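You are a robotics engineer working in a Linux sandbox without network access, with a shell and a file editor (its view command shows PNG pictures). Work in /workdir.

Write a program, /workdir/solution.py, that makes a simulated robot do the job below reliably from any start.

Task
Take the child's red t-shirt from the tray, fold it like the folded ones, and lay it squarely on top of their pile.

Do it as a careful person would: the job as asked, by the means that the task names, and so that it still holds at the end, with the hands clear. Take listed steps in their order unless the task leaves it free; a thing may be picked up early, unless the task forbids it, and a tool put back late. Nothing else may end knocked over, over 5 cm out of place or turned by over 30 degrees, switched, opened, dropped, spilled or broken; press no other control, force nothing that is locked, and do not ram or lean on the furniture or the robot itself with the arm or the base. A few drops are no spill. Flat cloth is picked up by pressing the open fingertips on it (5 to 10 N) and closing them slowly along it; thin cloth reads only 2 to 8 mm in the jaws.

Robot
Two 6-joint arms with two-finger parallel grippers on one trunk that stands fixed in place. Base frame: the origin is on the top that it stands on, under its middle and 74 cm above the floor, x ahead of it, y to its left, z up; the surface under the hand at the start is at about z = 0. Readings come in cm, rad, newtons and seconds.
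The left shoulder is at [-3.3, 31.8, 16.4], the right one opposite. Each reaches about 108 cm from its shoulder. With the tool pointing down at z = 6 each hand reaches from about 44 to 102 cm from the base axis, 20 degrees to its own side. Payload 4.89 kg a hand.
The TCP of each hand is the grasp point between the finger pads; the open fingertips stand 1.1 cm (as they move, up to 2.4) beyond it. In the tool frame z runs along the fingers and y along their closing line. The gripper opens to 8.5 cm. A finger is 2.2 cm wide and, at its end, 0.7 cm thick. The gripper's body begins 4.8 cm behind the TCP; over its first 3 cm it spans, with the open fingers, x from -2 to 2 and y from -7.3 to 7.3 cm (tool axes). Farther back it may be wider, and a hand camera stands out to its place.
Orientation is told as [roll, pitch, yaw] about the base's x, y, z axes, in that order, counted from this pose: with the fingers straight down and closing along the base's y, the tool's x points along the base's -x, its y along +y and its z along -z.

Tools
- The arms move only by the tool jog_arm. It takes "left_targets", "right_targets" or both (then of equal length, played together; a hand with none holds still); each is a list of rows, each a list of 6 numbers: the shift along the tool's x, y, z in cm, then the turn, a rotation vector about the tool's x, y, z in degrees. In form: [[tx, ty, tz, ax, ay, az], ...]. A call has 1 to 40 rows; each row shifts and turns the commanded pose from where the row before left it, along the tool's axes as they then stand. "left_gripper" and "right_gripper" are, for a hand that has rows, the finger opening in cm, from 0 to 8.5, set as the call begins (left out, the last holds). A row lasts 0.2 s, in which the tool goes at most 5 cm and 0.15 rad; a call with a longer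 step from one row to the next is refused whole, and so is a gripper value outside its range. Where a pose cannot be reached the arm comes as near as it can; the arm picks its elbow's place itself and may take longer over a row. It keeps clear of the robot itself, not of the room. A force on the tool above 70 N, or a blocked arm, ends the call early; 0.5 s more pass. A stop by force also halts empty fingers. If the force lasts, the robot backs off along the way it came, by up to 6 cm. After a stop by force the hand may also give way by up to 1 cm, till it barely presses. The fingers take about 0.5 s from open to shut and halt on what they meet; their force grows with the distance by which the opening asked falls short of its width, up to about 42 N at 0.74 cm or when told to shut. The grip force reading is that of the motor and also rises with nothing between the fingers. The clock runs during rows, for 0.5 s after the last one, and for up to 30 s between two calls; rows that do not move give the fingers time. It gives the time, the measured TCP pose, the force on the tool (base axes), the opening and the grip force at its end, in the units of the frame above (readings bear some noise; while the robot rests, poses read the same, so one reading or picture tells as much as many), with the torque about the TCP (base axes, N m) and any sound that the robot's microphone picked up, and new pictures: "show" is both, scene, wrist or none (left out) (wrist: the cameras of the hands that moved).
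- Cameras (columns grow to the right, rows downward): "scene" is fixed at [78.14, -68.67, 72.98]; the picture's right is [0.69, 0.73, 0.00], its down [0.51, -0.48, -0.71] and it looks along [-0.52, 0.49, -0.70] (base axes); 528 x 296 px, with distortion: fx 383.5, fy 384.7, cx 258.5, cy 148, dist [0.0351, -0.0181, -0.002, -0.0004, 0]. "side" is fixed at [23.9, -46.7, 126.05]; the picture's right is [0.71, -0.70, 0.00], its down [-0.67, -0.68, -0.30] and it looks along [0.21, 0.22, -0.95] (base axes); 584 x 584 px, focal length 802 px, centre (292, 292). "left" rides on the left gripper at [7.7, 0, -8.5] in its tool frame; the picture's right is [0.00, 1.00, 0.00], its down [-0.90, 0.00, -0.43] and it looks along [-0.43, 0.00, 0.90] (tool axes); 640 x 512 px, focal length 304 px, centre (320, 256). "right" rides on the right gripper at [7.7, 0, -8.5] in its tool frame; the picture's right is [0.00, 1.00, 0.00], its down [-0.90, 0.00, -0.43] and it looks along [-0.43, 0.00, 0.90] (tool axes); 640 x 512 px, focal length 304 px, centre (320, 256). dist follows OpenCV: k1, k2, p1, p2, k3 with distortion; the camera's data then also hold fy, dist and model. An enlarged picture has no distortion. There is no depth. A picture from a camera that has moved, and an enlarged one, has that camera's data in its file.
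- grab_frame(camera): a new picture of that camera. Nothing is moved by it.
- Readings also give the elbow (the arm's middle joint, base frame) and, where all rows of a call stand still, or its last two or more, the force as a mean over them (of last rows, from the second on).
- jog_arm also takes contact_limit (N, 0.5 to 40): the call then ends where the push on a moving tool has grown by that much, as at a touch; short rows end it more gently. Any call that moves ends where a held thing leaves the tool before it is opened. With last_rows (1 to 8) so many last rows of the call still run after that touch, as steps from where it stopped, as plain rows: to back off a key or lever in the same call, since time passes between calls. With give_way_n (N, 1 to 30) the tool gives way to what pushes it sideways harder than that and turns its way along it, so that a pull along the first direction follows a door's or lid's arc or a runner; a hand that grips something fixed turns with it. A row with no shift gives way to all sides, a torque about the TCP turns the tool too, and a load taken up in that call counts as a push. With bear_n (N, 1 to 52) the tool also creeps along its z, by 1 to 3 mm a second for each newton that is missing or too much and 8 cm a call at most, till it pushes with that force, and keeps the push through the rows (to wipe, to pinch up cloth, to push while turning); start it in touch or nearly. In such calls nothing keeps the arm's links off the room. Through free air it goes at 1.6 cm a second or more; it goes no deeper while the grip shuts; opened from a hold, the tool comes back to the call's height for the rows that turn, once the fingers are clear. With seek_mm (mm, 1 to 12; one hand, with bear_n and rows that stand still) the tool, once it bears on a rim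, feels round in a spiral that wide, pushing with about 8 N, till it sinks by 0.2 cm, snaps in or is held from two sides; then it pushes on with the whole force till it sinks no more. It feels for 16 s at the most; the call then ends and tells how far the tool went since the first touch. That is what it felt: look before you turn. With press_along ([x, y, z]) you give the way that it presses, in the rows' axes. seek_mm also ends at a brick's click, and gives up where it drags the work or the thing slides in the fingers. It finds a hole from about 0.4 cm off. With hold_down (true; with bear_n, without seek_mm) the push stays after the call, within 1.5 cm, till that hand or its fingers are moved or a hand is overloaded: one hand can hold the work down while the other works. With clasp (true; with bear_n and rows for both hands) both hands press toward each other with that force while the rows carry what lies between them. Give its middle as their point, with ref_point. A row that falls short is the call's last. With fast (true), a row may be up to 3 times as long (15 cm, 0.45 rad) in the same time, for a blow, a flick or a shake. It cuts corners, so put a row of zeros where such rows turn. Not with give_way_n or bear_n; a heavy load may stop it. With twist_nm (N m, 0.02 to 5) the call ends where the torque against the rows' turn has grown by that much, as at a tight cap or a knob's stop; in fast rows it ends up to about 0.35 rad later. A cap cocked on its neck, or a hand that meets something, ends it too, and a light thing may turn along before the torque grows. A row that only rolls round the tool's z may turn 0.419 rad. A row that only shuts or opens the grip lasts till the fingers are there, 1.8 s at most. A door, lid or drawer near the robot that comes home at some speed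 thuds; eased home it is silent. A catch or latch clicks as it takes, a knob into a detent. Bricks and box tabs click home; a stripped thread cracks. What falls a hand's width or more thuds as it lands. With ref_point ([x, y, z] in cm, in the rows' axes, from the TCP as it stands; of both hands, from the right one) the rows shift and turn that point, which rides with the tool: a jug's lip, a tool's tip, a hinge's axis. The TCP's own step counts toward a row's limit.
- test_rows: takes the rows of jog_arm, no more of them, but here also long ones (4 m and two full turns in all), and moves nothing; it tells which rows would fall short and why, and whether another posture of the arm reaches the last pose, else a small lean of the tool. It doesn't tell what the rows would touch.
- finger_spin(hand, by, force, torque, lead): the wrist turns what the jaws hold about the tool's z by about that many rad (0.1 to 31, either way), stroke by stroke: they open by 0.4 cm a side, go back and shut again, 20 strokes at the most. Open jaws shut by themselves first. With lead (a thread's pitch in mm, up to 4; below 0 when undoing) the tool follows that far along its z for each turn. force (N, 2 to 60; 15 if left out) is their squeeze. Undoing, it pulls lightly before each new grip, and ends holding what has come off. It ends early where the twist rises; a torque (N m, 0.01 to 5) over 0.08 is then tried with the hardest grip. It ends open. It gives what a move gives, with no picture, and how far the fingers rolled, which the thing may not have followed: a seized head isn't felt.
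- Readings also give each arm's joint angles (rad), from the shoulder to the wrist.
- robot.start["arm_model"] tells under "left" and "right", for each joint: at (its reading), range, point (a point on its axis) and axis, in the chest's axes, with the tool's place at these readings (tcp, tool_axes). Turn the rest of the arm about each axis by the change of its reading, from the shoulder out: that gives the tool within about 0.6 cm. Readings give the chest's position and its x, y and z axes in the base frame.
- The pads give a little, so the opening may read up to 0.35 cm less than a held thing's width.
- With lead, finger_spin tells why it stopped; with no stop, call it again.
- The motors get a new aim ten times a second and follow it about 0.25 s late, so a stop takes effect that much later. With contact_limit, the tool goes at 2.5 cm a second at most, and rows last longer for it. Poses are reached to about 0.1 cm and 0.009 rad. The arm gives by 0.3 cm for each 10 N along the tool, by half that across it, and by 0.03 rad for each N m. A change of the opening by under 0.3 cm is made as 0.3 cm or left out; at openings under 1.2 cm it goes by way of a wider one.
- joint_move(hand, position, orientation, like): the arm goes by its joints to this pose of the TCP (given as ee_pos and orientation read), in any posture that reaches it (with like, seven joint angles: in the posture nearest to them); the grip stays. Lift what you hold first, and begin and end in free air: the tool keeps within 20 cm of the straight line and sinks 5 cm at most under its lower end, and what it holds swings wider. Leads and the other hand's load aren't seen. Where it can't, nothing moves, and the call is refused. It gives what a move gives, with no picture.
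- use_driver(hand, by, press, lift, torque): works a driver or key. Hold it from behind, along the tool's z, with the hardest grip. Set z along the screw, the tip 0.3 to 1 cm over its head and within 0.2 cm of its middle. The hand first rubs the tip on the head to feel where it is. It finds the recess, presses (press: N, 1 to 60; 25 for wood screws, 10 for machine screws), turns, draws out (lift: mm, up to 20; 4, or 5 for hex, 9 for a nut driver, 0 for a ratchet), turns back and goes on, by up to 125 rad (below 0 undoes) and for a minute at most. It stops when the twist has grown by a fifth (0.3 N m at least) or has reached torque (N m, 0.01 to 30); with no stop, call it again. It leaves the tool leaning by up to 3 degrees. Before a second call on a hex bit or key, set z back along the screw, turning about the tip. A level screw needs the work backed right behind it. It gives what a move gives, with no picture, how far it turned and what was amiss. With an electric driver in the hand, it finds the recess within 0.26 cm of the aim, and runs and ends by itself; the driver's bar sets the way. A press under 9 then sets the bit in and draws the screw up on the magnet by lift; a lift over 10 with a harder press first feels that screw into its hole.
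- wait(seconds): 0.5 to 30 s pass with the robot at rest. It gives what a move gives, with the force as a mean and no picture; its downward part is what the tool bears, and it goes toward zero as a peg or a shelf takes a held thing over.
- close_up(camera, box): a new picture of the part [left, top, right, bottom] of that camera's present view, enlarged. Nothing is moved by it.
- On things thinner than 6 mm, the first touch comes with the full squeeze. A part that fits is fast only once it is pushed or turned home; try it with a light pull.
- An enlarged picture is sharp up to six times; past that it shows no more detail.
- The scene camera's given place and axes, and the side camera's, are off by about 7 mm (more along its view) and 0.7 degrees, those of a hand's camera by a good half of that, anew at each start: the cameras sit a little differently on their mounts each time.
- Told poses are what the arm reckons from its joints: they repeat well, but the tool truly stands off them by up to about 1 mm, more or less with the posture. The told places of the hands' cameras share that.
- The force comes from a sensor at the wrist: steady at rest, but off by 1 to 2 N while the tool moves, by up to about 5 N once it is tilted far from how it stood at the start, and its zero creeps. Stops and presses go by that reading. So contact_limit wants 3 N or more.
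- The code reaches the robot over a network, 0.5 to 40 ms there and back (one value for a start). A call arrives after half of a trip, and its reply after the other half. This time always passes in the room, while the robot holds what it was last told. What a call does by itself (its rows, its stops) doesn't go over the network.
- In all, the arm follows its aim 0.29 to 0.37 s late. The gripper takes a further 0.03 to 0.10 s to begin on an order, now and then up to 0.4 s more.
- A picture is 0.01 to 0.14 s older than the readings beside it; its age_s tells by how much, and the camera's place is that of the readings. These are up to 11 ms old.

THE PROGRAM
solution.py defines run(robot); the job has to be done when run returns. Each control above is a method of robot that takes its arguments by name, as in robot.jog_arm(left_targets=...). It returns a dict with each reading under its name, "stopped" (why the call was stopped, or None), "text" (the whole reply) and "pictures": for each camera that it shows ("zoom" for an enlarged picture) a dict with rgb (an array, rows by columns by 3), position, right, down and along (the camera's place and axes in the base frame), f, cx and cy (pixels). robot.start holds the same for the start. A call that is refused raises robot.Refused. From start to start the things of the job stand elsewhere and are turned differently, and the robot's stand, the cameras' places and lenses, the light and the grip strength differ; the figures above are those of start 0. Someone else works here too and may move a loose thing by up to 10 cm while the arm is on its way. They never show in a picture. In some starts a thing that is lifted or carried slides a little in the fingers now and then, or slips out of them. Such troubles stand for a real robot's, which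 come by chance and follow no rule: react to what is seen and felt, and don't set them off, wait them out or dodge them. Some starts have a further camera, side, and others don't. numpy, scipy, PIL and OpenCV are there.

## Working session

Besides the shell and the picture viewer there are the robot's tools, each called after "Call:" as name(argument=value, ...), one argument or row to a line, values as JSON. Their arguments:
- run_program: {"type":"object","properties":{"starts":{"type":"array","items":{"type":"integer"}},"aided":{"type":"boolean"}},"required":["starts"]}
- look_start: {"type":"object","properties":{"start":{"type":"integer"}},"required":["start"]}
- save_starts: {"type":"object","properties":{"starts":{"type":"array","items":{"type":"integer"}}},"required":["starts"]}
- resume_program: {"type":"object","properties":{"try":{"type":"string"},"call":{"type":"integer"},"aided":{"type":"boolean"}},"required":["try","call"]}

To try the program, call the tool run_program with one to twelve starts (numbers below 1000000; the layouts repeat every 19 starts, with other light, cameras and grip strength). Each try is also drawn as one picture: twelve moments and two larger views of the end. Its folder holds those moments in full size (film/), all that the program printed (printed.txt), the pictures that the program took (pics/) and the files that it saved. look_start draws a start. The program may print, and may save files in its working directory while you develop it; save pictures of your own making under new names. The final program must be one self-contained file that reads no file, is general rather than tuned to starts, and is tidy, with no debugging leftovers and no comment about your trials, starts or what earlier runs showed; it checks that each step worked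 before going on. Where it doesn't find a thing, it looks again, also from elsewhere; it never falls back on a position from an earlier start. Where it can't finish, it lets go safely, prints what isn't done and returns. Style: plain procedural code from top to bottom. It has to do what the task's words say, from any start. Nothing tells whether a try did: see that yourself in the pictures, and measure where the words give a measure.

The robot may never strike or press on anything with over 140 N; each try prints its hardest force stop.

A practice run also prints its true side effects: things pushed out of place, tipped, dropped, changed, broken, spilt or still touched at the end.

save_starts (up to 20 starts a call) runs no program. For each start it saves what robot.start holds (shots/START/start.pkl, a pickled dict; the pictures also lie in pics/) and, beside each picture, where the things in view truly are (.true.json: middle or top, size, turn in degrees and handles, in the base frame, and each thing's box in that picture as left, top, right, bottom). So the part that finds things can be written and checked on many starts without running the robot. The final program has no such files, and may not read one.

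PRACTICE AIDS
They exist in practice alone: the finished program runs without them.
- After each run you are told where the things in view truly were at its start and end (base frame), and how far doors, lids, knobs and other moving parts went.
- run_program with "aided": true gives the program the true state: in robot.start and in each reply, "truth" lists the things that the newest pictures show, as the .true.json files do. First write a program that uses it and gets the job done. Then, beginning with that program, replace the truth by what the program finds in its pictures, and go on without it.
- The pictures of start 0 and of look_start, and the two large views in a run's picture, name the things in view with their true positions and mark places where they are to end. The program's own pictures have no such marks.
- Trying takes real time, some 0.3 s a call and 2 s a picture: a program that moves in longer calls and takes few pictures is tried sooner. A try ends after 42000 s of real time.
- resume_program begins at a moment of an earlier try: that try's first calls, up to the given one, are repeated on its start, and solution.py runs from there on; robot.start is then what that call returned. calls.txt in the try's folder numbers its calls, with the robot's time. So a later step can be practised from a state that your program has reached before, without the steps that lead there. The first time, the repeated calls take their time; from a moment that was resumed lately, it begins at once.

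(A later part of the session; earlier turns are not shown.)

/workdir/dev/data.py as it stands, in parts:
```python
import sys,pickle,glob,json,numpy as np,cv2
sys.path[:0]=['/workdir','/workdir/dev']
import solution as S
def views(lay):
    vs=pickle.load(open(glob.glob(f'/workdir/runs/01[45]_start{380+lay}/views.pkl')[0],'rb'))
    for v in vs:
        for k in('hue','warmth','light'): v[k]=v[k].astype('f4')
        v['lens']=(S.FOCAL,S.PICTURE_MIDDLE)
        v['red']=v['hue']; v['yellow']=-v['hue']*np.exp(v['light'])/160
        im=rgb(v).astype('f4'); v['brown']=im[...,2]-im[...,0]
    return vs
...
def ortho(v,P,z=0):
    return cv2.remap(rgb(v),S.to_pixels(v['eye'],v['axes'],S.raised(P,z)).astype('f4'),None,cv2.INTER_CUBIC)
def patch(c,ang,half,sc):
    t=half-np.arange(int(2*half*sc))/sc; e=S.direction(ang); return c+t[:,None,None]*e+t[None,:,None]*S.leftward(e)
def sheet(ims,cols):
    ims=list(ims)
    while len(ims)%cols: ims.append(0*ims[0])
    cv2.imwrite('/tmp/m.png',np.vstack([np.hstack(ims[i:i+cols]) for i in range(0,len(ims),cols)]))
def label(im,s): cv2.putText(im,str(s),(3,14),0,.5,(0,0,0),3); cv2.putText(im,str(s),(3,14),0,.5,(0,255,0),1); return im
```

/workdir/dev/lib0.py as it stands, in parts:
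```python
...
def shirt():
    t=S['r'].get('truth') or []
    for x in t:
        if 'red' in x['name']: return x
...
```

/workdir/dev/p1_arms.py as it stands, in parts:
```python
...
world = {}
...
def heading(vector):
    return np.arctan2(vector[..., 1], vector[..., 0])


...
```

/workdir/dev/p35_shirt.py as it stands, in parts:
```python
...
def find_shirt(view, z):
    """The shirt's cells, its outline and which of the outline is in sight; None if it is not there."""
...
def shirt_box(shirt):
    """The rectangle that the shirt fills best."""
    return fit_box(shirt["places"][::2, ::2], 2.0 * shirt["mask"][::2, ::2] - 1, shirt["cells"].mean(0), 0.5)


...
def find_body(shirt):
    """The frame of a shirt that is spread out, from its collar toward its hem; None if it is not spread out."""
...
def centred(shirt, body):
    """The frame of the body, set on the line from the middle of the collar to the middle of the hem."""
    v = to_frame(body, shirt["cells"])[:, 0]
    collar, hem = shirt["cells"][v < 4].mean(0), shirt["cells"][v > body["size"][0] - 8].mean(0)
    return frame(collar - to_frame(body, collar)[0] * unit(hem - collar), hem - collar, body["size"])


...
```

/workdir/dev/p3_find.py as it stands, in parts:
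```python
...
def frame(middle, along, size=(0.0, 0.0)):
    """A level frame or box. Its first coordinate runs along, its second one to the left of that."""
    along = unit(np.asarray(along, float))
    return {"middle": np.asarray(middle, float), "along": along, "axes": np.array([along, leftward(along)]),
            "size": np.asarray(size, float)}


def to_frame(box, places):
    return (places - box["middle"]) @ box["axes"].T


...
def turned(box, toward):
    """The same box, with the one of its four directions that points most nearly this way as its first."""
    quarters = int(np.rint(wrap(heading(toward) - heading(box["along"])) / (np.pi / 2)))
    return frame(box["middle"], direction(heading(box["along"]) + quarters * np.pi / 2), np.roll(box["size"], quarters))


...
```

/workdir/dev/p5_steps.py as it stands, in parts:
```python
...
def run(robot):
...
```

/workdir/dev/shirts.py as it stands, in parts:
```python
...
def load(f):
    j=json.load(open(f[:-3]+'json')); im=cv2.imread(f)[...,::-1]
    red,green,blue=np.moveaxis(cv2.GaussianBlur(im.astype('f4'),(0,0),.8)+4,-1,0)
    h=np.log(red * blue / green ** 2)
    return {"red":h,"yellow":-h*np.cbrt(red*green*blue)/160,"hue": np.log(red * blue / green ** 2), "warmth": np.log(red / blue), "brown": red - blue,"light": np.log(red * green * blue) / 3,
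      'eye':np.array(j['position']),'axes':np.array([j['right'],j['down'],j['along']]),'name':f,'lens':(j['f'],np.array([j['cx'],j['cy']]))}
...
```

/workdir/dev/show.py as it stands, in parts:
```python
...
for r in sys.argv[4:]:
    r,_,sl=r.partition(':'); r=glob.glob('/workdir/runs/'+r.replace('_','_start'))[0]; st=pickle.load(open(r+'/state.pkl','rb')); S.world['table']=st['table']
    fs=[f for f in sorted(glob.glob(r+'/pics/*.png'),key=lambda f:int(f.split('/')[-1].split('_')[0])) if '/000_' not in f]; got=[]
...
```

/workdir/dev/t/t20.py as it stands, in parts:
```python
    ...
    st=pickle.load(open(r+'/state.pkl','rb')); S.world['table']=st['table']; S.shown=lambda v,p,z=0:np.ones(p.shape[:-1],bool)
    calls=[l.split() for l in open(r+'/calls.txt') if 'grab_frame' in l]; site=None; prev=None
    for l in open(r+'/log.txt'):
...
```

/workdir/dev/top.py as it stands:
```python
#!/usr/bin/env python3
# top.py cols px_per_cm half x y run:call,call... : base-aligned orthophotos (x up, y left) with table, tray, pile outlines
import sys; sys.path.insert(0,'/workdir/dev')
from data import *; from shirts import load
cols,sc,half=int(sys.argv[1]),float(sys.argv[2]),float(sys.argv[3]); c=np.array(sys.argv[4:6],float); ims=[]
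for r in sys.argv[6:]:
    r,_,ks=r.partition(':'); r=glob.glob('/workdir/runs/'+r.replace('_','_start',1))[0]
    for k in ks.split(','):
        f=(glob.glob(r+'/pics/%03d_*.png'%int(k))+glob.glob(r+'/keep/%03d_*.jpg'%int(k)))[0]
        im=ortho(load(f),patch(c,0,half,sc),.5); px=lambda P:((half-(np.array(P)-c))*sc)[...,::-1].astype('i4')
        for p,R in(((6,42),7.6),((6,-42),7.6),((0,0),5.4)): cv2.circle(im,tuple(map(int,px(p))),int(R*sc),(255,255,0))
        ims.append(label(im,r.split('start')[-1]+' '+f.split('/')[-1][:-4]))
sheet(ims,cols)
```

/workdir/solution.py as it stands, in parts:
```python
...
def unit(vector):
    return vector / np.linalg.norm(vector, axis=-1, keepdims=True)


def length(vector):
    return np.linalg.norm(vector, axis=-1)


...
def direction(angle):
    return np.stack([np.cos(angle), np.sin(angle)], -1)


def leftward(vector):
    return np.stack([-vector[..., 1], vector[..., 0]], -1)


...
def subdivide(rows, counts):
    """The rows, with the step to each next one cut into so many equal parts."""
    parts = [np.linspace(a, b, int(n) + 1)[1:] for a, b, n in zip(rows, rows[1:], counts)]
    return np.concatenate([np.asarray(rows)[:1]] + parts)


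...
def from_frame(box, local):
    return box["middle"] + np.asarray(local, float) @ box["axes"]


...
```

```bash
cd /workdir; for s in 632 651 645 664 635; do echo == $s; grep -E " pass | fold |pull|sides|neat|result|carry|Trying|REACH|flat" runs/039_start$s/log.txt | grep -v "pull.*None" | cut -c1-170; done; ls runs/039_start654/pics | wc -l
```

```text
== 632
 46.5 1341 pass sleeves 1 [[57.3, -26.0], [76.4, -31.1]] sleeves 1 [ 46. -22.] -60 area 280.6875
116.2 1931 pass hem 1 [[22.9, -8.0], [47.3, 4.8]] hem 1 [52.  0.] 40 area 954.875
160.5 2271    flat? [44.5 32.5] [4.9 4.6] [-1.3 -1.7] 0.5 1444.8125
160.5 2272 fold [21.6 -3.3] [ 32.9 -16. ] ['right'] 1.0
191.5 2466    sides 1 sleeve 9.0 -15.0/7.0 -21.1/7.1 -20.4/6.9 -16.4/7.0 -16.4/8.7 -16.3/12.4 -15.9/11.8 v 0.4 43.4
191.5 2466 fold [39.9  8. ] [46.6  4.3] ['right'] 1.2
207.0 2599    sides 1 hem 9.5 -15.0/6.9 -21.0/7.1 -20.2/7.1 -16.1/7.6 -16.3/7.8 -16.0/7.8 -15.5/8.9 v 0.3 44.0
207.0 2599 fold [ 42.6 -32.8] [ 29.2 -17.6] ['right'] 1.0
226.5 2865    sides -1 sleeve 9.5 -8.3/6.9 -8.4/7.1 -8.7/7.0 -8.9/7.6 -12.0/7.9 -14.8/8.0 -8.9/9.0 v 0.2 43.8
226.5 2866 fold [ 56.3 -11.9] [53.5 -3.6] ['right'] 1.2
242.6 3068    sides -1 hem 10.0 -8.2/7.0 -8.5/7.1 -8.6/7.1 -8.8/7.5 -9.3/7.9 -9.2/7.8 -9.3/8.6 v 0.4 44.2
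242.6 3069 fold [ 23.2 -25.7] [52.4  2.1] ['left', 'right'] 87.3
242.6 3074    pull 87.3 57.1 ['right']
263.8 3285 fold [ 28.2 -21.9] [57.2  6.2] ['left', 'right'] 24.4
301.2 3776    neat? [22.1 17.2] 0.915
440.1 4157 carry 19.2 [21.7 17. ]
492.1 4795    result -8.9/10.3 -8.9/10.8 -8.7/10.2 -8.2/9.3 -8.2/9.0 -8.3/8.7 -8.1/8.2 v -11.8 11.1
492.1 4795    neat? [22.3 19.9] 0.879
== 651
 46.7 1334 pass sleeves 1 [[57.3, -26.1], [76.5, -31.1]] sleeves 1 [ 46. -22.] -60 area 285.125
117.8 1959 pass hem 1 [[22.7, -8.2], [47.4, 5.3]] hem 1 [52.  0.] 40 area 976.0
157.0 2236    flat? [44.4 32.5] [4.3 3.7] [-1.8 -1.2] 0.6 1432.9375
157.0 2238 fold [21.5 -3.5] [ 32.  -15.6] ['left'] 1.0
180.5 2375    sides 1 sleeve 8.9 -14.6/9.3 -20.6/9.7 -19.9/8.3 -15.9/8.6 -16.0/10.4 -16.2/13.6 -16.3/13.6 v 0.2 43.9
180.5 2375 fold [40.1  8.7] [47.   3.3] ['left'] 1.2
199.7 2474    sides 1 hem 9.4 -14.6/9.3 -20.6/9.7 -19.9/8.5 -15.7/8.9 -15.7/8.9 -15.7/8.8 -15.7/8.7 v 0.1 43.8
199.7 2475 fold [ 41.2 -33. ] [ 26.6 -18. ] ['left'] 1.0
216.7 2639    sides -1 sleeve 8.3 -7.2/9.1 -7.2/10.0 -7.2/8.4 -7.6/8.8 -9.6/9.0 -12.7/8.9 -9.0/8.6 v -0.1 43.8
216.7 2639 fold [ 55.5 -10.8] [52.4 -3.3] ['left'] 1.2
232.4 2840    sides -1 hem 9.4 -7.3/9.2 -7.2/9.9 -7.2/8.5 -7.3/8.8 -7.7/9.0 -7.5/8.8 -7.0/8.8 v 0.0 43.9
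232.4 2841 fold [ 21.  -24.4] [51.9  1.3] ['left', 'right'] 61.7
232.4 2842    pull 61.7 49.2 ['left']
250.0 3046 fold [ 26.2 -20.2] [57.   5.6] ['left', 'right'] 16.6
255.5 3061    REACH ['right hand out of reach, approached as far as the arm can: row 10 (row 10: the arm would meet the other arm; short by 0.3 cm and 0.017 rad)'] [1.07,
255.5 3061 Trying again, because the right hand did not get where it was to go (out of reach).
257.9 3067    REACH ['left hand out of reach, approached as far as the arm can: row 1 (row 1: the arm would meet the other arm; short by 3.0 cm and 0.0 rad)'] [1.07, 0.27
260.3 3073 fold [ 26.2 -20.2] [57.3  5.9] ['left', 'right'] 19.0
288.7 3528    neat? [21.6 18.7] 0.894
292.9 3543 carry 41.3 [21.4 17.5]
331.9 4126    result -7.7/9.6 -8.8/10.4 -9.4/10.1 -9.3/9.8 -8.8/9.9 -7.6/9.2 -6.0/8.3 v -11.9 12.0
331.9 4126    neat? [22.8 20. ] 0.887
== 645
 46.0 1014 pass sleeves 1 [[50.2, -16.4], [68.8, -24.5]] relay -1 [36. -6.] -75 area 301.125
116.3 1629 pass sleeves 1 [[14.0, -11.9], [56.4, 0.3]] sleeves -1 [ 16. -36.] -160 area 688.8125
189.5 2010 pass hem 1 [[33.3, -11.5], [46.2, -37.8]] hem 1 [ 36. -42.] -60 area 919.6875
235.4 2306    flat? [44.4 33. ] [3.7 4.9] [-1.7 -1.7] 0.7 1441.8125
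235.4 2307 fold [38.7 -9.6] [ 22.2 -18.8] ['left'] 1.0
261.6 2438    sides 1 sleeve 8.9 -14.1/8.3 -21.3/8.3 -20.8/8.2 -16.6/8.3 -16.5/9.7 -16.2/13.7 -15.5/11.0 v 0.2 44.2
261.6 2438 fold [ 45.  -31.8] [ 38.5 -37.9] ['left'] 5.5
277.3 2540    sides 1 hem 9.4 -13.7/8.2 -21.2/8.4 -20.7/8.4 -16.4/8.6 -16.3/9.0 -16.0/8.2 -16.0/9.1 v 0.1 44.3
277.3 2540 fold [  4.7 -26.8] [ 24.2 -16.2] ['left'] 8.6
296.5 2676    sides -1 sleeve 8.9 -8.6/8.0 -9.0/8.2 -9.0/8.5 -9.4/8.6 -10.6/9.1 -12.6/8.5 -13.3/8.8 v 0.1 43.5
296.5 2676 fold [ 24.8 -46.4] [ 31.4 -42.8] ['right'] 38.9
322.7 2943    sides -1 hem 9.4 -8.9/8.0 -9.0/8.3 -9.3/8.5 -9.0/8.8 -8.8/9.1 -8.6/8.7 -8.3/8.7 v 0.1 44.4
322.7 2944 fold [16.  -7.7] [ 35.1 -42.8] ['left', 'right'] 27.7
355.9 3380    neat? [23.  19.5] 0.854
416.4 3568 carry 66.0 [22.9 18.5]
465.1 4234    result -10.3/9.3 -10.6/10.2 -10.1/9.9 -10.0/9.6 -9.6/9.5 -8.9/9.1 -8.3/9.1 v -10.0 12.0
465.1 4234    neat? [21.7 20.8] 0.89
== 664
 46.8 1094 pass sleeves 1 [[50.2, -16.1], [68.1, -24.8]] relay -1 [34. -8.] -75 area 288.0
118.6 1781 pass sleeves 1 [[13.4, -13.6], [55.7, -2.3]] sleeves -1 [ 20. -44.] -160 area 631.9375
196.2 2179 pass hem 1 [[38.8, -21.9], [49.4, -48.1]] hem 1 [ 36. -42.] -60 area 975.6875
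253.6 2490    flat? [43.8 32.5] [4.2 2.7] [-1.1 -2.6] 0.8 1381.875
253.6 2492 fold [37.3 -9.1] [ 21.4 -18.4] ['left'] 1.0
287.2 2708    sides 1 sleeve 9.2 -15.1/9.1 -18.6/9.1 -18.0/8.6 -16.4/8.3 -16.2/11.6 -16.2/14.0 -15.7/11.8 v 0.4 43.5
287.2 2708 fold [ 45.3 -32.2] [ 39.2 -38.3] ['right'] 3.8
314.6 2932    sides 1 hem 9.7 -15.4/9.1 -18.8/8.9 -18.0/8.6 -16.3/8.5 -16.0/8.7 -15.7/9.0 -15.1/9.4 v 0.5 44.0
314.6 2932 fold [  6.4 -27.7] [ 21.2 -18.8] ['left'] 18.1
344.1 3236    sides -1 sleeve 9.0 -8.8/8.7 -8.9/8.8 -8.8/8.6 -9.8/8.7 -11.2/8.9 -12.5/8.8 -13.4/9.3 v -0.7 43.4
344.1 3236 fold [ 25.  -47.8] [ 30.4 -43. ] ['right'] 20.1
370.2 3477    sides -1 hem 9.8 -8.2/8.8 -8.6/8.9 -8.8/8.7 -9.5/8.6 -10.2/8.8 -9.5/8.7 -8.9/8.4 v -0.2 43.2
370.2 3477 fold [15.6 -9. ] [ 35.8 -44.4] ['left', 'right'] 26.0
408.0 3907    neat? [23.7 19.8] 0.887
470.2 4072 carry 67.5 [23.6 19. ]
511.9 4625    result -9.3/8.9 -9.9/9.3 -10.3/9.7 -9.7/9.5 -9.3/9.3 -9.0/9.3 -9.1/9.3 v -11.0 12.0
511.9 4625    neat? [23.2 20.1] 0.887
== 635
 47.0 1294 pass sleeves 1 [[59.0, -24.9], [77.2, -30.9]] sleeves 1 [52.  4.] 50 area 268.9375
115.1 1863 pass hem 1 [[47.2, -22.2], [28.0, -3.5]] hem -1 [ 26. -24.] -135 area 915.3125
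149.5 2123    flat? [44.5 32.5] [6.  2.6] [-1.7 -3.1] 1.9 1434.375
149.5 2124 fold [ 58.5 -16.7] [45.2 -4.1] ['right'] 1.0
177.1 2267    sides 1 sleeve 8.9 -16.4/7.8 -19.6/8.0 -18.6/7.6 -17.2/7.7 -17.3/8.4 -16.4/11.5 -15.7/12.8 v 0.4 42.8
177.1 2267 fold [ 37.2 -30.5] [ 31.3 -28.1] ['left'] 4.2
205.9 2375    sides 1 hem 9.4 -16.8/8.6 -19.7/8.8 -18.3/8.5 -17.2/8.7 -17.1/8.8 -16.0/9.1 -15.1/9.5 v 0.1 44.4
205.9 2376 fold [32.2  8.2] [47.1 -3.3] ['left'] 1.0
223.3 2512    sides -1 sleeve 8.8 -8.5/8.6 -7.8/8.9 -7.4/8.7 -9.7/8.6 -14.0/8.9 -14.6/9.1 -6.3/9.3 v 0.2 44.4
223.3 2512 fold [20.5 -9.5] [ 24.4 -20.2] ['left'] 1.8
241.7 2639    sides -1 hem 9.3 -8.5/8.7 -7.9/8.9 -7.3/8.8 -7.3/8.8 -7.7/8.9 -8.9/9.1 -9.4/9.1 v 0.4 44.6
241.7 2640 fold [51.5  4.8] [ 25.8 -26. ] ['left', 'right'] 39.3
275.9 3109    neat? [23.7 19.2] 0.819
278.7 3122 carry 24.2 [23.4 16.5]
319.4 3908    result -9.4/9.9 -10.2/9.8 -9.7/10.5 -9.2/9.8 -8.4/9.4 -8.4/8.9 -8.7/7.2 v -11.1 12.8
319.4 3908    neat? [23.8 20.7] 0.86
162
```

```bash
cd /workdir
cat > dev/res.py <<'E'
#!/usr/bin/env python3
# res.py cols px_per_cm run... : orthophotos of the bundle before the carry and after the lay (first pictures after those calls)
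import sys,re; sys.path.insert(0,'/workdir/dev')
from data import *; from shirts import load
cols,sc=int(sys.argv[1]),float(sys.argv[2]); A=[];B=[]
S.shown=lambda v,p,z=0:np.ones(p.shape[:-1],bool); S.world['table']=S.frame((0,0),(1,0),(220,220))
for r in sys.argv[3:]:
    r=glob.glob('/workdir/runs/'+r.replace('_','_start',1))[0]
    L=open(r+'/calls.txt').read().splitlines()
    print(L[:3]) if '-v' in sys.argv else 0
    ks=[i for i,l in enumerate(L) if re.search(r'left_gripper\D+5(\.0)?\b(?!\.)',l)]
    print(r,[L[k][:60] for k in ks])
E
head -c 1500 runs/039_start635/calls.txt; tail -n 14 runs/039_start635/calls.txt | cut -c1-260
```

```text
1 4.5 s jog_arm
2 8.1 s jog_arm
3 8.1 s grab_frame
4 13.6 s jog_arm
5 13.7 s grab_frame
6 20.2 s jog_arm
7 25.5 s jog_arm
8 25.5 s grab_frame
9 31.0 s jog_arm
10 31.0 s grab_frame
11 33.5 s jog_arm
12 33.5 s grab_frame
13 41.2 s jog_arm
14 41.2 s grab_frame
15 43.8 s jog_arm
16 43.8 s grab_frame
17 47.0 s jog_arm
18 47.0 s grab_frame
19 82.3 s jog_arm
20 87.8 s jog_arm
21 87.8 s grab_frame
22 89.2 s jog_arm
23 91.3 s jog_arm
24 93.7 s jog_arm
25 94.8 s jog_arm
26 96.8 s jog_arm
27 99.1 s jog_arm
28 100.2 s jog_arm
29 101.7 s jog_arm
30 102.8 s jog_arm
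31 104.0 s jog_arm
32 105.3 s jog_arm
33 109.8 s jog_arm
34 110.9 s jog_arm
35 112.8 s jog_arm
36 115.1 s jog_arm
37 115.1 s grab_frame
38 123.6 s jog_arm
39 126.1 s jog_arm
40 126.1 s grab_frame
41 127.5 s jog_arm
42 129.6 s jog_arm
43 131.7 s jog_arm
44 132.8 s jog_arm
45 133.9 s jog_arm
46 142.6 s jog_arm
47 143.4 s jog_arm
48 145.1 s jog_arm
49 146.8 s jog_arm
50 149.5 s jog_arm
51 149.5 s grab_frame
52 149.7 s close_up
53 157.8 s jog_arm
54 160.1 s jog_arm
55 160.1 s grab_frame
56 161.4 s jog_arm
57 162.9 s jog_arm
58 164.0 s jog_arm
59 168.0 s jog_arm
60 171.6 s jog_arm
61 172.7 s jog_arm
62 174.2 s jog_arm
63 177.1 s jog_arm
64 177.1 s grab_frame
65 182.8 s jog_arm
66 191.5 s jog_arm
67 191.5 s grab_frame
68 193.6 s jog_arm
69 195.7 s jog_arm
70 196.8 s jog_arm
71 197.9 s jog_arm
72 200.2 s jog_arm
73 201.2 s jog_arm
74 202.7 s jog_arm
75 205.9 s jog_arm
76 205.9 s grab_frame
77 208.9 s jog_arm
78 208.9 s grab_frame
79 21115 288.0 s jog_arm
116 288.1 s grab_frame
117 289.4 s jog_arm
118 291.5 s jog_arm
119 293.6 s jog_arm
120 294.7 s jog_arm
121 300.4 s jog_arm
122 309.1 s jog_arm
123 311.8 s jog_arm
124 313.5 s jog_arm
125 314.4 s jog_arm
126 316.2 s jog_arm
127 319.4 s jog_arm
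128 319.4 s grab_frame
```

```bash
cd /workdir; cat > dev/res.py <<'E'
#!/usr/bin/env python3
# res.py px_per_cm run... : orthophotos of the bundle before the carry (top row) and after the lay (bottom row), from the log's 'neat?' lines
import sys,re; sys.path.insert(0,'/workdir/dev')
from data import *; from shirts import load
sc=float(sys.argv[1]); rows=[[],[]]
S.shown=lambda v,p,z=0:np.ones(p.shape[:-1],bool); S.world['table']=S.frame((0,0),(1,0),(220,220))
for r in sys.argv[2:]:
    r=glob.glob('/workdir/runs/'+r.replace('_','_start',1))[0]; S.world['table']=pickle.load(open(r+'/state.pkl','rb'))['table']
    calls=[(int(l.split()[0]),float(l.split()[1])) for l in open(r+'/calls.txt') if 'grab' in l]
    ts=[float(l.split()[0]) for l in open(r+'/log.txt') if 'neat?' in l][:2]
    for row,t,z in zip(rows,ts,(1.2,6.2)):
        k=min(calls,key=lambda c:abs(c[1]-t))[0]; f=(glob.glob(r+'/pics/%03d_*.png'%k)+glob.glob(r+'/keep/%03d_*.jpg'%k))[0]
        v=load(f); s=S.find_shirt(dict(v,hand=0),z); b=S.shirt_box(s); b=S.turned(b,b['axes'][b['size'].argmax()])
        row.append(label(ortho(v,patch(b['middle'],S.heading(b['along']),15,sc),z),r.split('start')[-1]+' '+f.split('/')[-1][:-4]))
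sheet(rows[0]+rows[1],len(rows[0]))
E
OMP_NUM_THREADS=1 python dev/res.py 8 039_632 039_651 039_645 039_664 039_635 039_654
```

```text
Traceback (most recent call last):
  File "/workdir/dev/res.py", line 12, in <module>
    k=min(calls,key=lambda c:abs(c[1]-t))[0]; f=(glob.glob(r+'/pics/%03d_*.png'%k)+glob.glob(r+'/keep/%03d_*.jpg'%k))[0]
                                                ~~~~~~~~~~~~~~~~~~~~~~~~~~~~~~~~~~~~~~~~~~~~~~~~~~~~~~~~~~~~~~~~~~~~~^^^
IndexError: list index out of range
```

View /tmp/m.png

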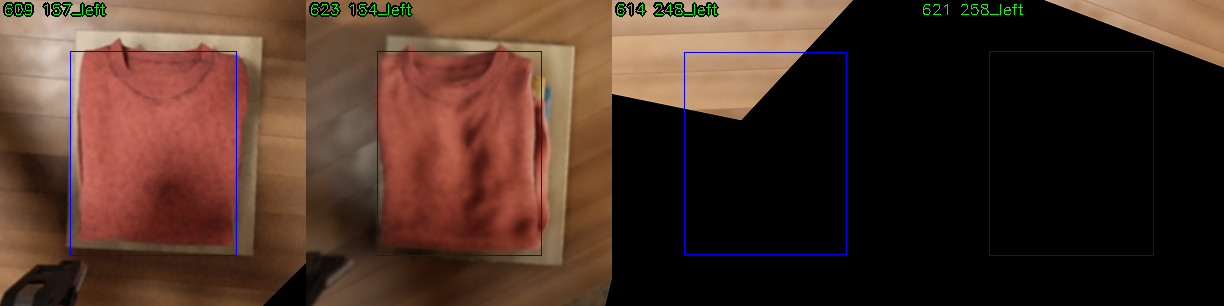

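```bash
cd /workdir; for s in 632 651 645 664 635 654; do echo $s $(ls runs/039_start$s) : $(ls runs/039_start$s/pics | wc -l) $(ls runs/039_start$s/keep | wc -l) $(ls runs/039_start$s/pics | tail -4) / $(ls runs/039_start$s/keep | tail -2); done; ls runs/039_start632/pics | grep png | tr '\n' ' '; grep grab runs/039_start632/calls.txt | cut -d' ' -f1,2 | tr '\n' ';'
```

```text
632 calls.txt film film.png keep log.txt pics printed.txt solution.py state.pkl : 100 90 297_left.json 297_left.png 307_right.json 307_right.png / 307_right.jpg 307_right.json
651 calls.txt film film.png keep log.txt pics printed.txt solution.py state.pkl : 66 56 161_left.json 161_left.png 174_right.json 174_right.png / 174_right.jpg 174_right.json
645 calls.txt film film.png keep log.txt pics printed.txt solution.py state.pkl : 78 68 211_left.json 211_left.png 221_left.json 221_left.png / 221_left.jpg 221_left.json
664 calls.txt film film.png keep log.txt pics printed.txt solution.py state.pkl : 84 74 222_left.json 222_left.png 231_left.json 231_left.png / 231_left.jpg 231_left.json
635 calls.txt film film.png keep log.txt pics printed.txt solution.py state.pkl : 60 50 143_left.json 143_left.png 156_left.json 156_left.png / 156_left.jpg 156_left.json
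654 calls.txt film film.png keep log.txt pics printed.txt solution.py state.pkl : 162 152 464_left.json 464_left.png 466_left.json 466_left.png / 466_left.jpg 466_left.json
000_left.png 000_right.png 000_scene.png 000_side.png 004_left.png 007_left.png 012_right.png 015_right.png 017_right.png 020_left.png 022_left.png 025_right.png 030_left.png 050_right.png 055_left.png 068_left.png 069_zoom.png 073_right.png 084_right.png 086_right.png 096_right.png 098_right.png 109_right.png 111_right.png 121_right.png 123_right.png 133_right.png 137_left.png 148_right.png 150_left.png 153_right.png 155_left.png 157_left.png 159_left.png 171_left.png 180_left.png 190_left.png 200_left.png 209_left.png 219_left.png 230_right.png 231_right.png 235_left.png 249_left.png 259_left.png 268_left.png 278_left.png 287_left.png 297_left.png 307_right.png 3 7.9;5 13.5;8 25.1;10 30.6;12 33.1;14 40.9;16 43.4;18 46.6;21 87.4;37 116.2;40 131.3;51 160.5;55 172.6;64 191.5;66 194.1;75 207.0;77 210.0;86 226.5;88 229.6;97 242.6;99 250.7;108 263.8;111 277.8;121 301.2;123 305.3;125 308.3;127 310.6;129 313.2;131 319.6;141 344.9;150 358.1;159 373.4;168 386.7;177 400.9;186 416.6;196 440.1;197 440.6;200 453.0;213 492.1;222 509.9;231 525.4;240 539.0;249 551.5;258 566.1;268 587.5;
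```

```bash
cd /workdir; python - <<'E'
s=open('dev/res.py').read()
a=s.index("        k=min(calls"); b=s.index("\n",a)
s=s[:a]+"        f=sorted(glob.glob(r+'/keep/*.jpg'))[int(np.argmin([abs(c[1]-t) for c in calls]))]"+s[b:]
open('dev/res.py','w').write(s)
E
OMP_NUM_THREADS=1 python dev/res.py 8 039_632 039_651 039_645 039_664 039_635 039_654
```

```text
(no output)
```

View /tmp/m.png

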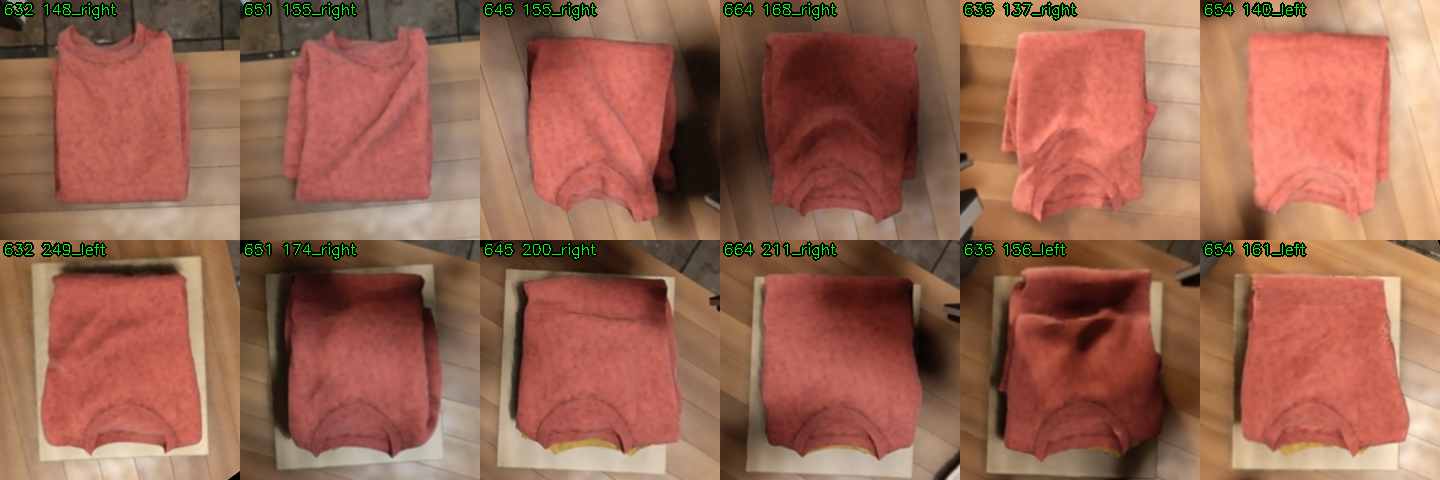

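```bash
cd /workdir; python - <<'E'
import glob,os
r='runs/039_start654'
calls=[float(l.split()[1]) for l in open(r+'/calls.txt') if 'grab' in l]; fs=sorted(glob.glob(r+'/keep/*.jpg'))
ts=[float(l.split()[0]) for l in open(r+'/log.txt') if ' pass ' in l][3:18]
ks=[fs[min(range(len(calls)),key=lambda i:abs(calls[i]-t))].split('/')[-1][:3] for t in ts]
os.system('OMP_NUM_THREADS=1 python dev/top.py 5 3.6 38 35 -20 039_654:'+','.join(ks))
E
```

```text
(no output)
```

View /tmp/m.png

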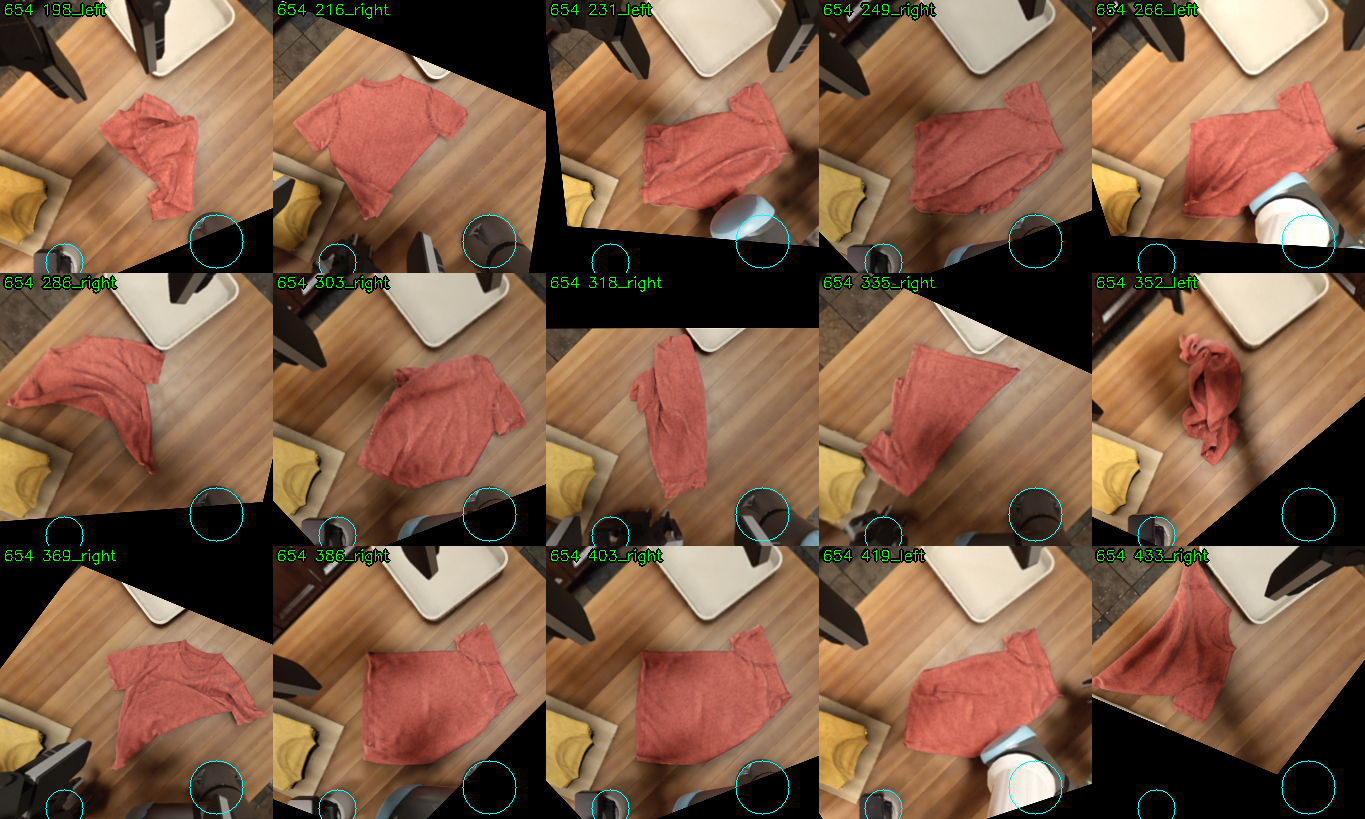

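```bash
cd /workdir; cat dev/shirts.py; cat > dev/t/masks.py <<'E'
# collects the shirt as seen before each pass (and the flat one) in runs 036-039 -> dev/masks.pkl
import sys; sys.path.insert(0,'/workdir/dev')
from data import *; from shirts import load
import re
S.shown=lambda v,p,z=0:np.ones(p.shape[:-1],bool); out=[]
for r in sorted(glob.glob('/workdir/runs/03[789]_*')):
    fs=sorted(glob.glob(r+'/keep/*.jpg')); calls=[float(l.split()[1]) for l in open(r+'/calls.txt') if 'grab' in l]
    if len(fs)!=len(calls): print('skip',r,len(fs),len(calls)); continue
    S.world['table']=pickle.load(open(r+'/state.pkl','rb'))['table']; last=None; regular=True
    for l in open(r+'/log.txt'):
        if 'Starting over' in l or 'slipped' in l: regular=False; last=None
        if ' pass ' in l:
            t=float(l.split()[0]); area=float(l.split()[-1]); k=int(np.argmin(np.abs(np.array(calls)-t)))
            best=None
            for j in range(k,max(k-4,-1),-1):
                s=S.find_shirt(dict(load(fs[j]),hand=0),.5)
                if s and (best is None or abs(s['area']-area)<abs(best[0]['area']-area)): best=s,fs[j]
                if best and abs(best[0]['area']-area)<15: break
            s,f=best; s={k:(v.astype('f4') if k in('places','cells','outline') else v) for k,v in s.items()}
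            out.append(dict(shirt=s,f=f,last=last,regular=regular))
            m=re.search(r'\]\] (\w+) \S+ \[.*\] (-?\d+) area',l); last=m.group(1),float(m.group(2))
pickle.dump(out,open('/workdir/dev/masks.pkl','wb')); print(len(out),sum(o['regular'] for o in out))
E
OMP_NUM_THREADS=1 python dev/t/masks.py
cat > /tmp/w/flat.py <<'E'
import sys; sys.path.insert(0,'/workdir/dev')
from data import *; from shirts import load
S.shown=lambda v,p,z=0:np.ones(p.shape[:-1],bool); acc=np.zeros((100,110)); n=0
for r in sorted(glob.glob('/workdir/runs/03[89]_*')):
    fs=sorted(glob.glob(r+'/keep/*.jpg')); calls=[float(l.split()[1]) for l in open(r+'/calls.txt') if 'grab' in l]
    S.world['table']=pickle.load(open(r+'/state.pkl','rb'))['table']
    t=[float(l.split()[0]) for l in open(r+'/log.txt') if 'flat?' in l][0]
    s=S.find_shirt(dict(load(fs[int(np.argmin(np.abs(np.array(calls)-t)))]),hand=0),.5); b=S.centred(s,S.find_body(s))
    q=((S.to_frame(b,s['cells'])+(3,27.5))*2).astype(int); np.add.at(acc,(q[:,0],q[:,1]),.25); n+=1
m=(acc+acc[:,::-1])/2/n>.5
for v in range(0,46,1):
    row=m[(v+3)*2,55:]; e=np.flatnonzero(np.diff(np.r_[0,row,0]))/2; print(v,e,end='; ')
E
OMP_NUM_THREADS=1 python /tmp/w/flat.py
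```

```text
"""Old top views of the shirt as views of the real program (no joint data)."""
import sys,glob,json; sys.path[:0]=['/workdir','/workdir/dev']
import numpy as np,cv2,solution as S
def load(f):
    j=json.load(open(f[:-3]+'json')); im=cv2.imread(f)[...,::-1]
    red,green,blue=np.moveaxis(cv2.GaussianBlur(im.astype('f4'),(0,0),.8)+4,-1,0)
    h=np.log(red * blue / green ** 2)
    return {"red":h,"yellow":-h*np.cbrt(red*green*blue)/160,"hue": np.log(red * blue / green ** 2), "warmth": np.log(red / blue), "brown": red - blue,"light": np.log(red * green * blue) / 3,
      'eye':np.array(j['position']),'axes':np.array([j['right'],j['down'],j['along']]),'name':f,'lens':(j['f'],np.array([j['cx'],j['cy']]))}
def series(run): return sorted(glob.glob(f'/workdir/runs/{run}/pics/*_left.png'))[1:]
0 [4.5 5.5]; 1 [0. 7.]; 2 [0. 9.]; 3 [ 0. 11.]; 4 [ 0.  13.5]; 5 [ 0.  15.5]; 6 [ 0.  17.5]; 7 [ 0.  18.5]; 8 [ 0. 19.]; 9 [ 0.  19.5]; 10 [ 0. 20.]; 11 [ 0. 20.]; 12 [ 0. 20.]; 13 [ 0.  20.5]; 14 [ 0. 20.]; 15 [ 0. 20.]; 16 [ 0. 20.]; 17 [ 0. 19.]; 18 [ 0. 17.]; 19 [ 0.  16.5]; 20 [ 0.  16.5]; 21 [ 0.  16.5]; 22 [ 0.  16.5]; 23 [ 0. 16.]; 24 [ 0. 16.]; 25 [ 0.  16.5]; 26 [ 0.  16.5]; 27 [ 0.  16.5]; 28 [ 0.  16.5]; 29 [ 0. 16.]; 30 [ 0. 16.]; 31 [ 0. 16.]; 32 [ 0. 16.]; 33 [ 0. 16.]; 34 [ 0. 16.]; 35 [ 0. 16.]; 36 [ 0. 16.]; 37 [ 0. 16.]; 38 [ 0. 16.]; 39 [ 0.  15.5]; 40 [ 0.  15.5]; 41 [ 0. 15.]; 42 [ 0. 15.]; 43 [ 0. 15.]; 44 []; 45 []; Traceback (most recent call last):
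  File "/workdir/dev/t/masks.py", line 21, in <module>
    m=re.search(r'\]\] (\w+) \S+ \[.*\] (-?\d+) area',l); last=m.group(1),float(m.group(2))
                                                               ^^^^^^^
AttributeError: 'NoneType' object has no attribute 'group'
```

```bash
cd /workdir; sed -i "s/if ' pass ' in l:/if ' pass ' in l and ']] ' in l:/; s/m=re.search(r'.*/m=re.search(r'\\\\]\\\\] (\\\\w+) .* (-?\\\\d+) area',l); last=(m.group(1),float(m.group(2))) if m else None/" dev/t/masks.py; grep -m2 " pass " runs/037_start589/log.txt; OMP_NUM_THREADS=1 python dev/t/masks.py
cat > /tmp/w/mt.py <<'E'
import sys,time; sys.path.insert(0,'/workdir/dev')
from data import *; from shirts import load
from solution import *
ENDS={"hem":[(0,0),(0,15),(-18,16)],"sleeves":[(-1,0),(-1,7),(-7,19),(-15,21),(-17,16),(-24,16)]}
def find_end(shirt,kind):
    depth=0.25*(ndimage.distance_transform_edt(shirt["mask"])-ndimage.distance_transform_edt(~shirt["mask"]))
    half=subdivide(ENDS[kind],np.ceil(length(np.diff(ENDS[kind],axis=0))/2))
    line=np.r_[half[:0:-1]*(1,-1),half]
    middles=shirt["cells"][::37]; best=-9,None
    for angle,stretch in itertools.product(np.radians(np.arange(0,360,6)),(0.85,1,1.12) ):
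        marks=line*(1,stretch); inward=2*leftward(unit(np.gradient(marks,axis=0)))
        local=from_frame(frame((0,0),direction(angle)),[marks+inward+(4,0),marks-inward+(4,0)])
        cells=(middles[:,None,None]+local-shirt["places"][0,0])/0.25
        d=np.clip(ndimage.map_coordinates(depth,np.moveaxis(cells,-1,0),order=0,mode="nearest"),-1,1)
        fits=(d[:,0]-d[:,1]).mean(1)/2
        if fits.max()>best[0]: best=fits.max(),frame(middles[fits.argmax()]+4*direction(angle),direction(angle)),marks
    return best
D=pickle.load(open('/workdir/dev/masks.pkl','rb')); ims=[]
sel=[o for o in D if o['shirt']['area']>450 and o['regular']==bool(int(sys.argv[1]))][int(sys.argv[2]):int(sys.argv[3])]
t=time.time()
for o in sel:
    s=o['shirt']; c=s['cells'].mean(0); sc=2.3; im=ortho(load(o['f']),patch(c,0,34,sc),.5); px=lambda P:((34-(np.array(P)-c))*sc)[...,::-1].astype('i4'); tx=''
    R=[find_end(s,k) for k in ENDS]
    for (f,F,m),col in zip(R,((255,0,0),(0,200,0))):
        if f>.45: cv2.polylines(im,[px(from_frame(F,m))],False,col,1,cv2.LINE_AA)
        tx+=' %.2f'%f
    ims.append(label(im,(o['last'][0][0] if o['last'] else '-')+tx))
print(len(sel),time.time()-t); sheet(ims,9)
E
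OMP_NUM_THREADS=1 python /tmp/w/mt.py 0 0 54
```

```text
 46.8  643 pass sleeves 1 [[50.9, -29.0], [59.7, -47.6]] sleeves 1 [68. -2.] -5
113.6 1403 pass sleeves 1 [[43.9, -31.1], [63.0, -46.0]] sleeves 1 [68. -2.] -5
102 39
48 21.539013624191284
```

View /tmp/m.png

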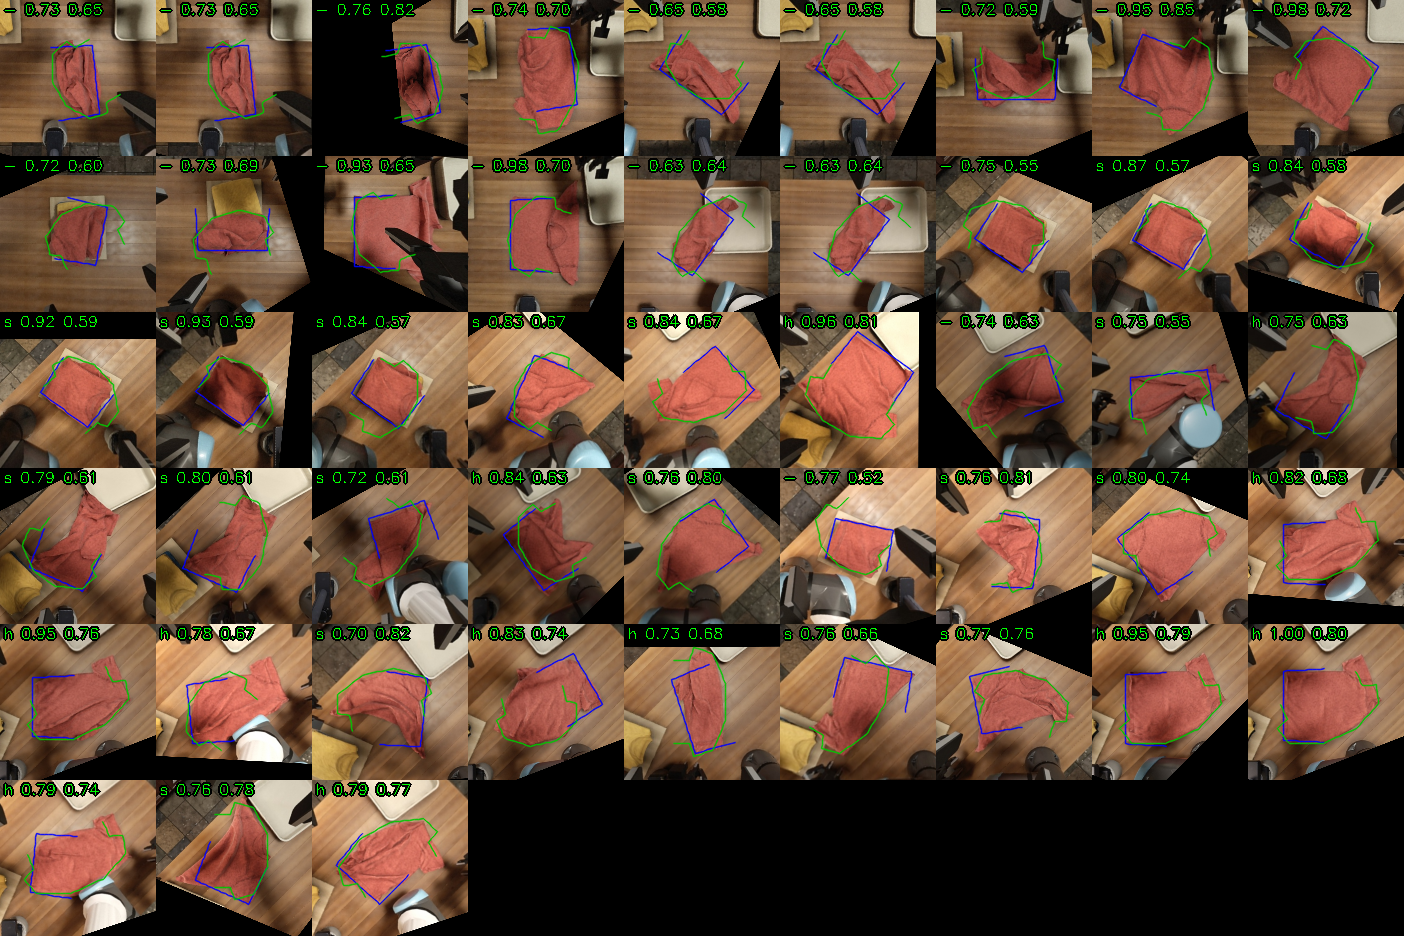

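```bash
cd /workdir; sed -i 's/if f>.45:/if col[0]:/' /tmp/w/mt.py; OMP_NUM_THREADS=1 python /tmp/w/mt.py 1 0 54
```

```text
16 8.82377004623413
```

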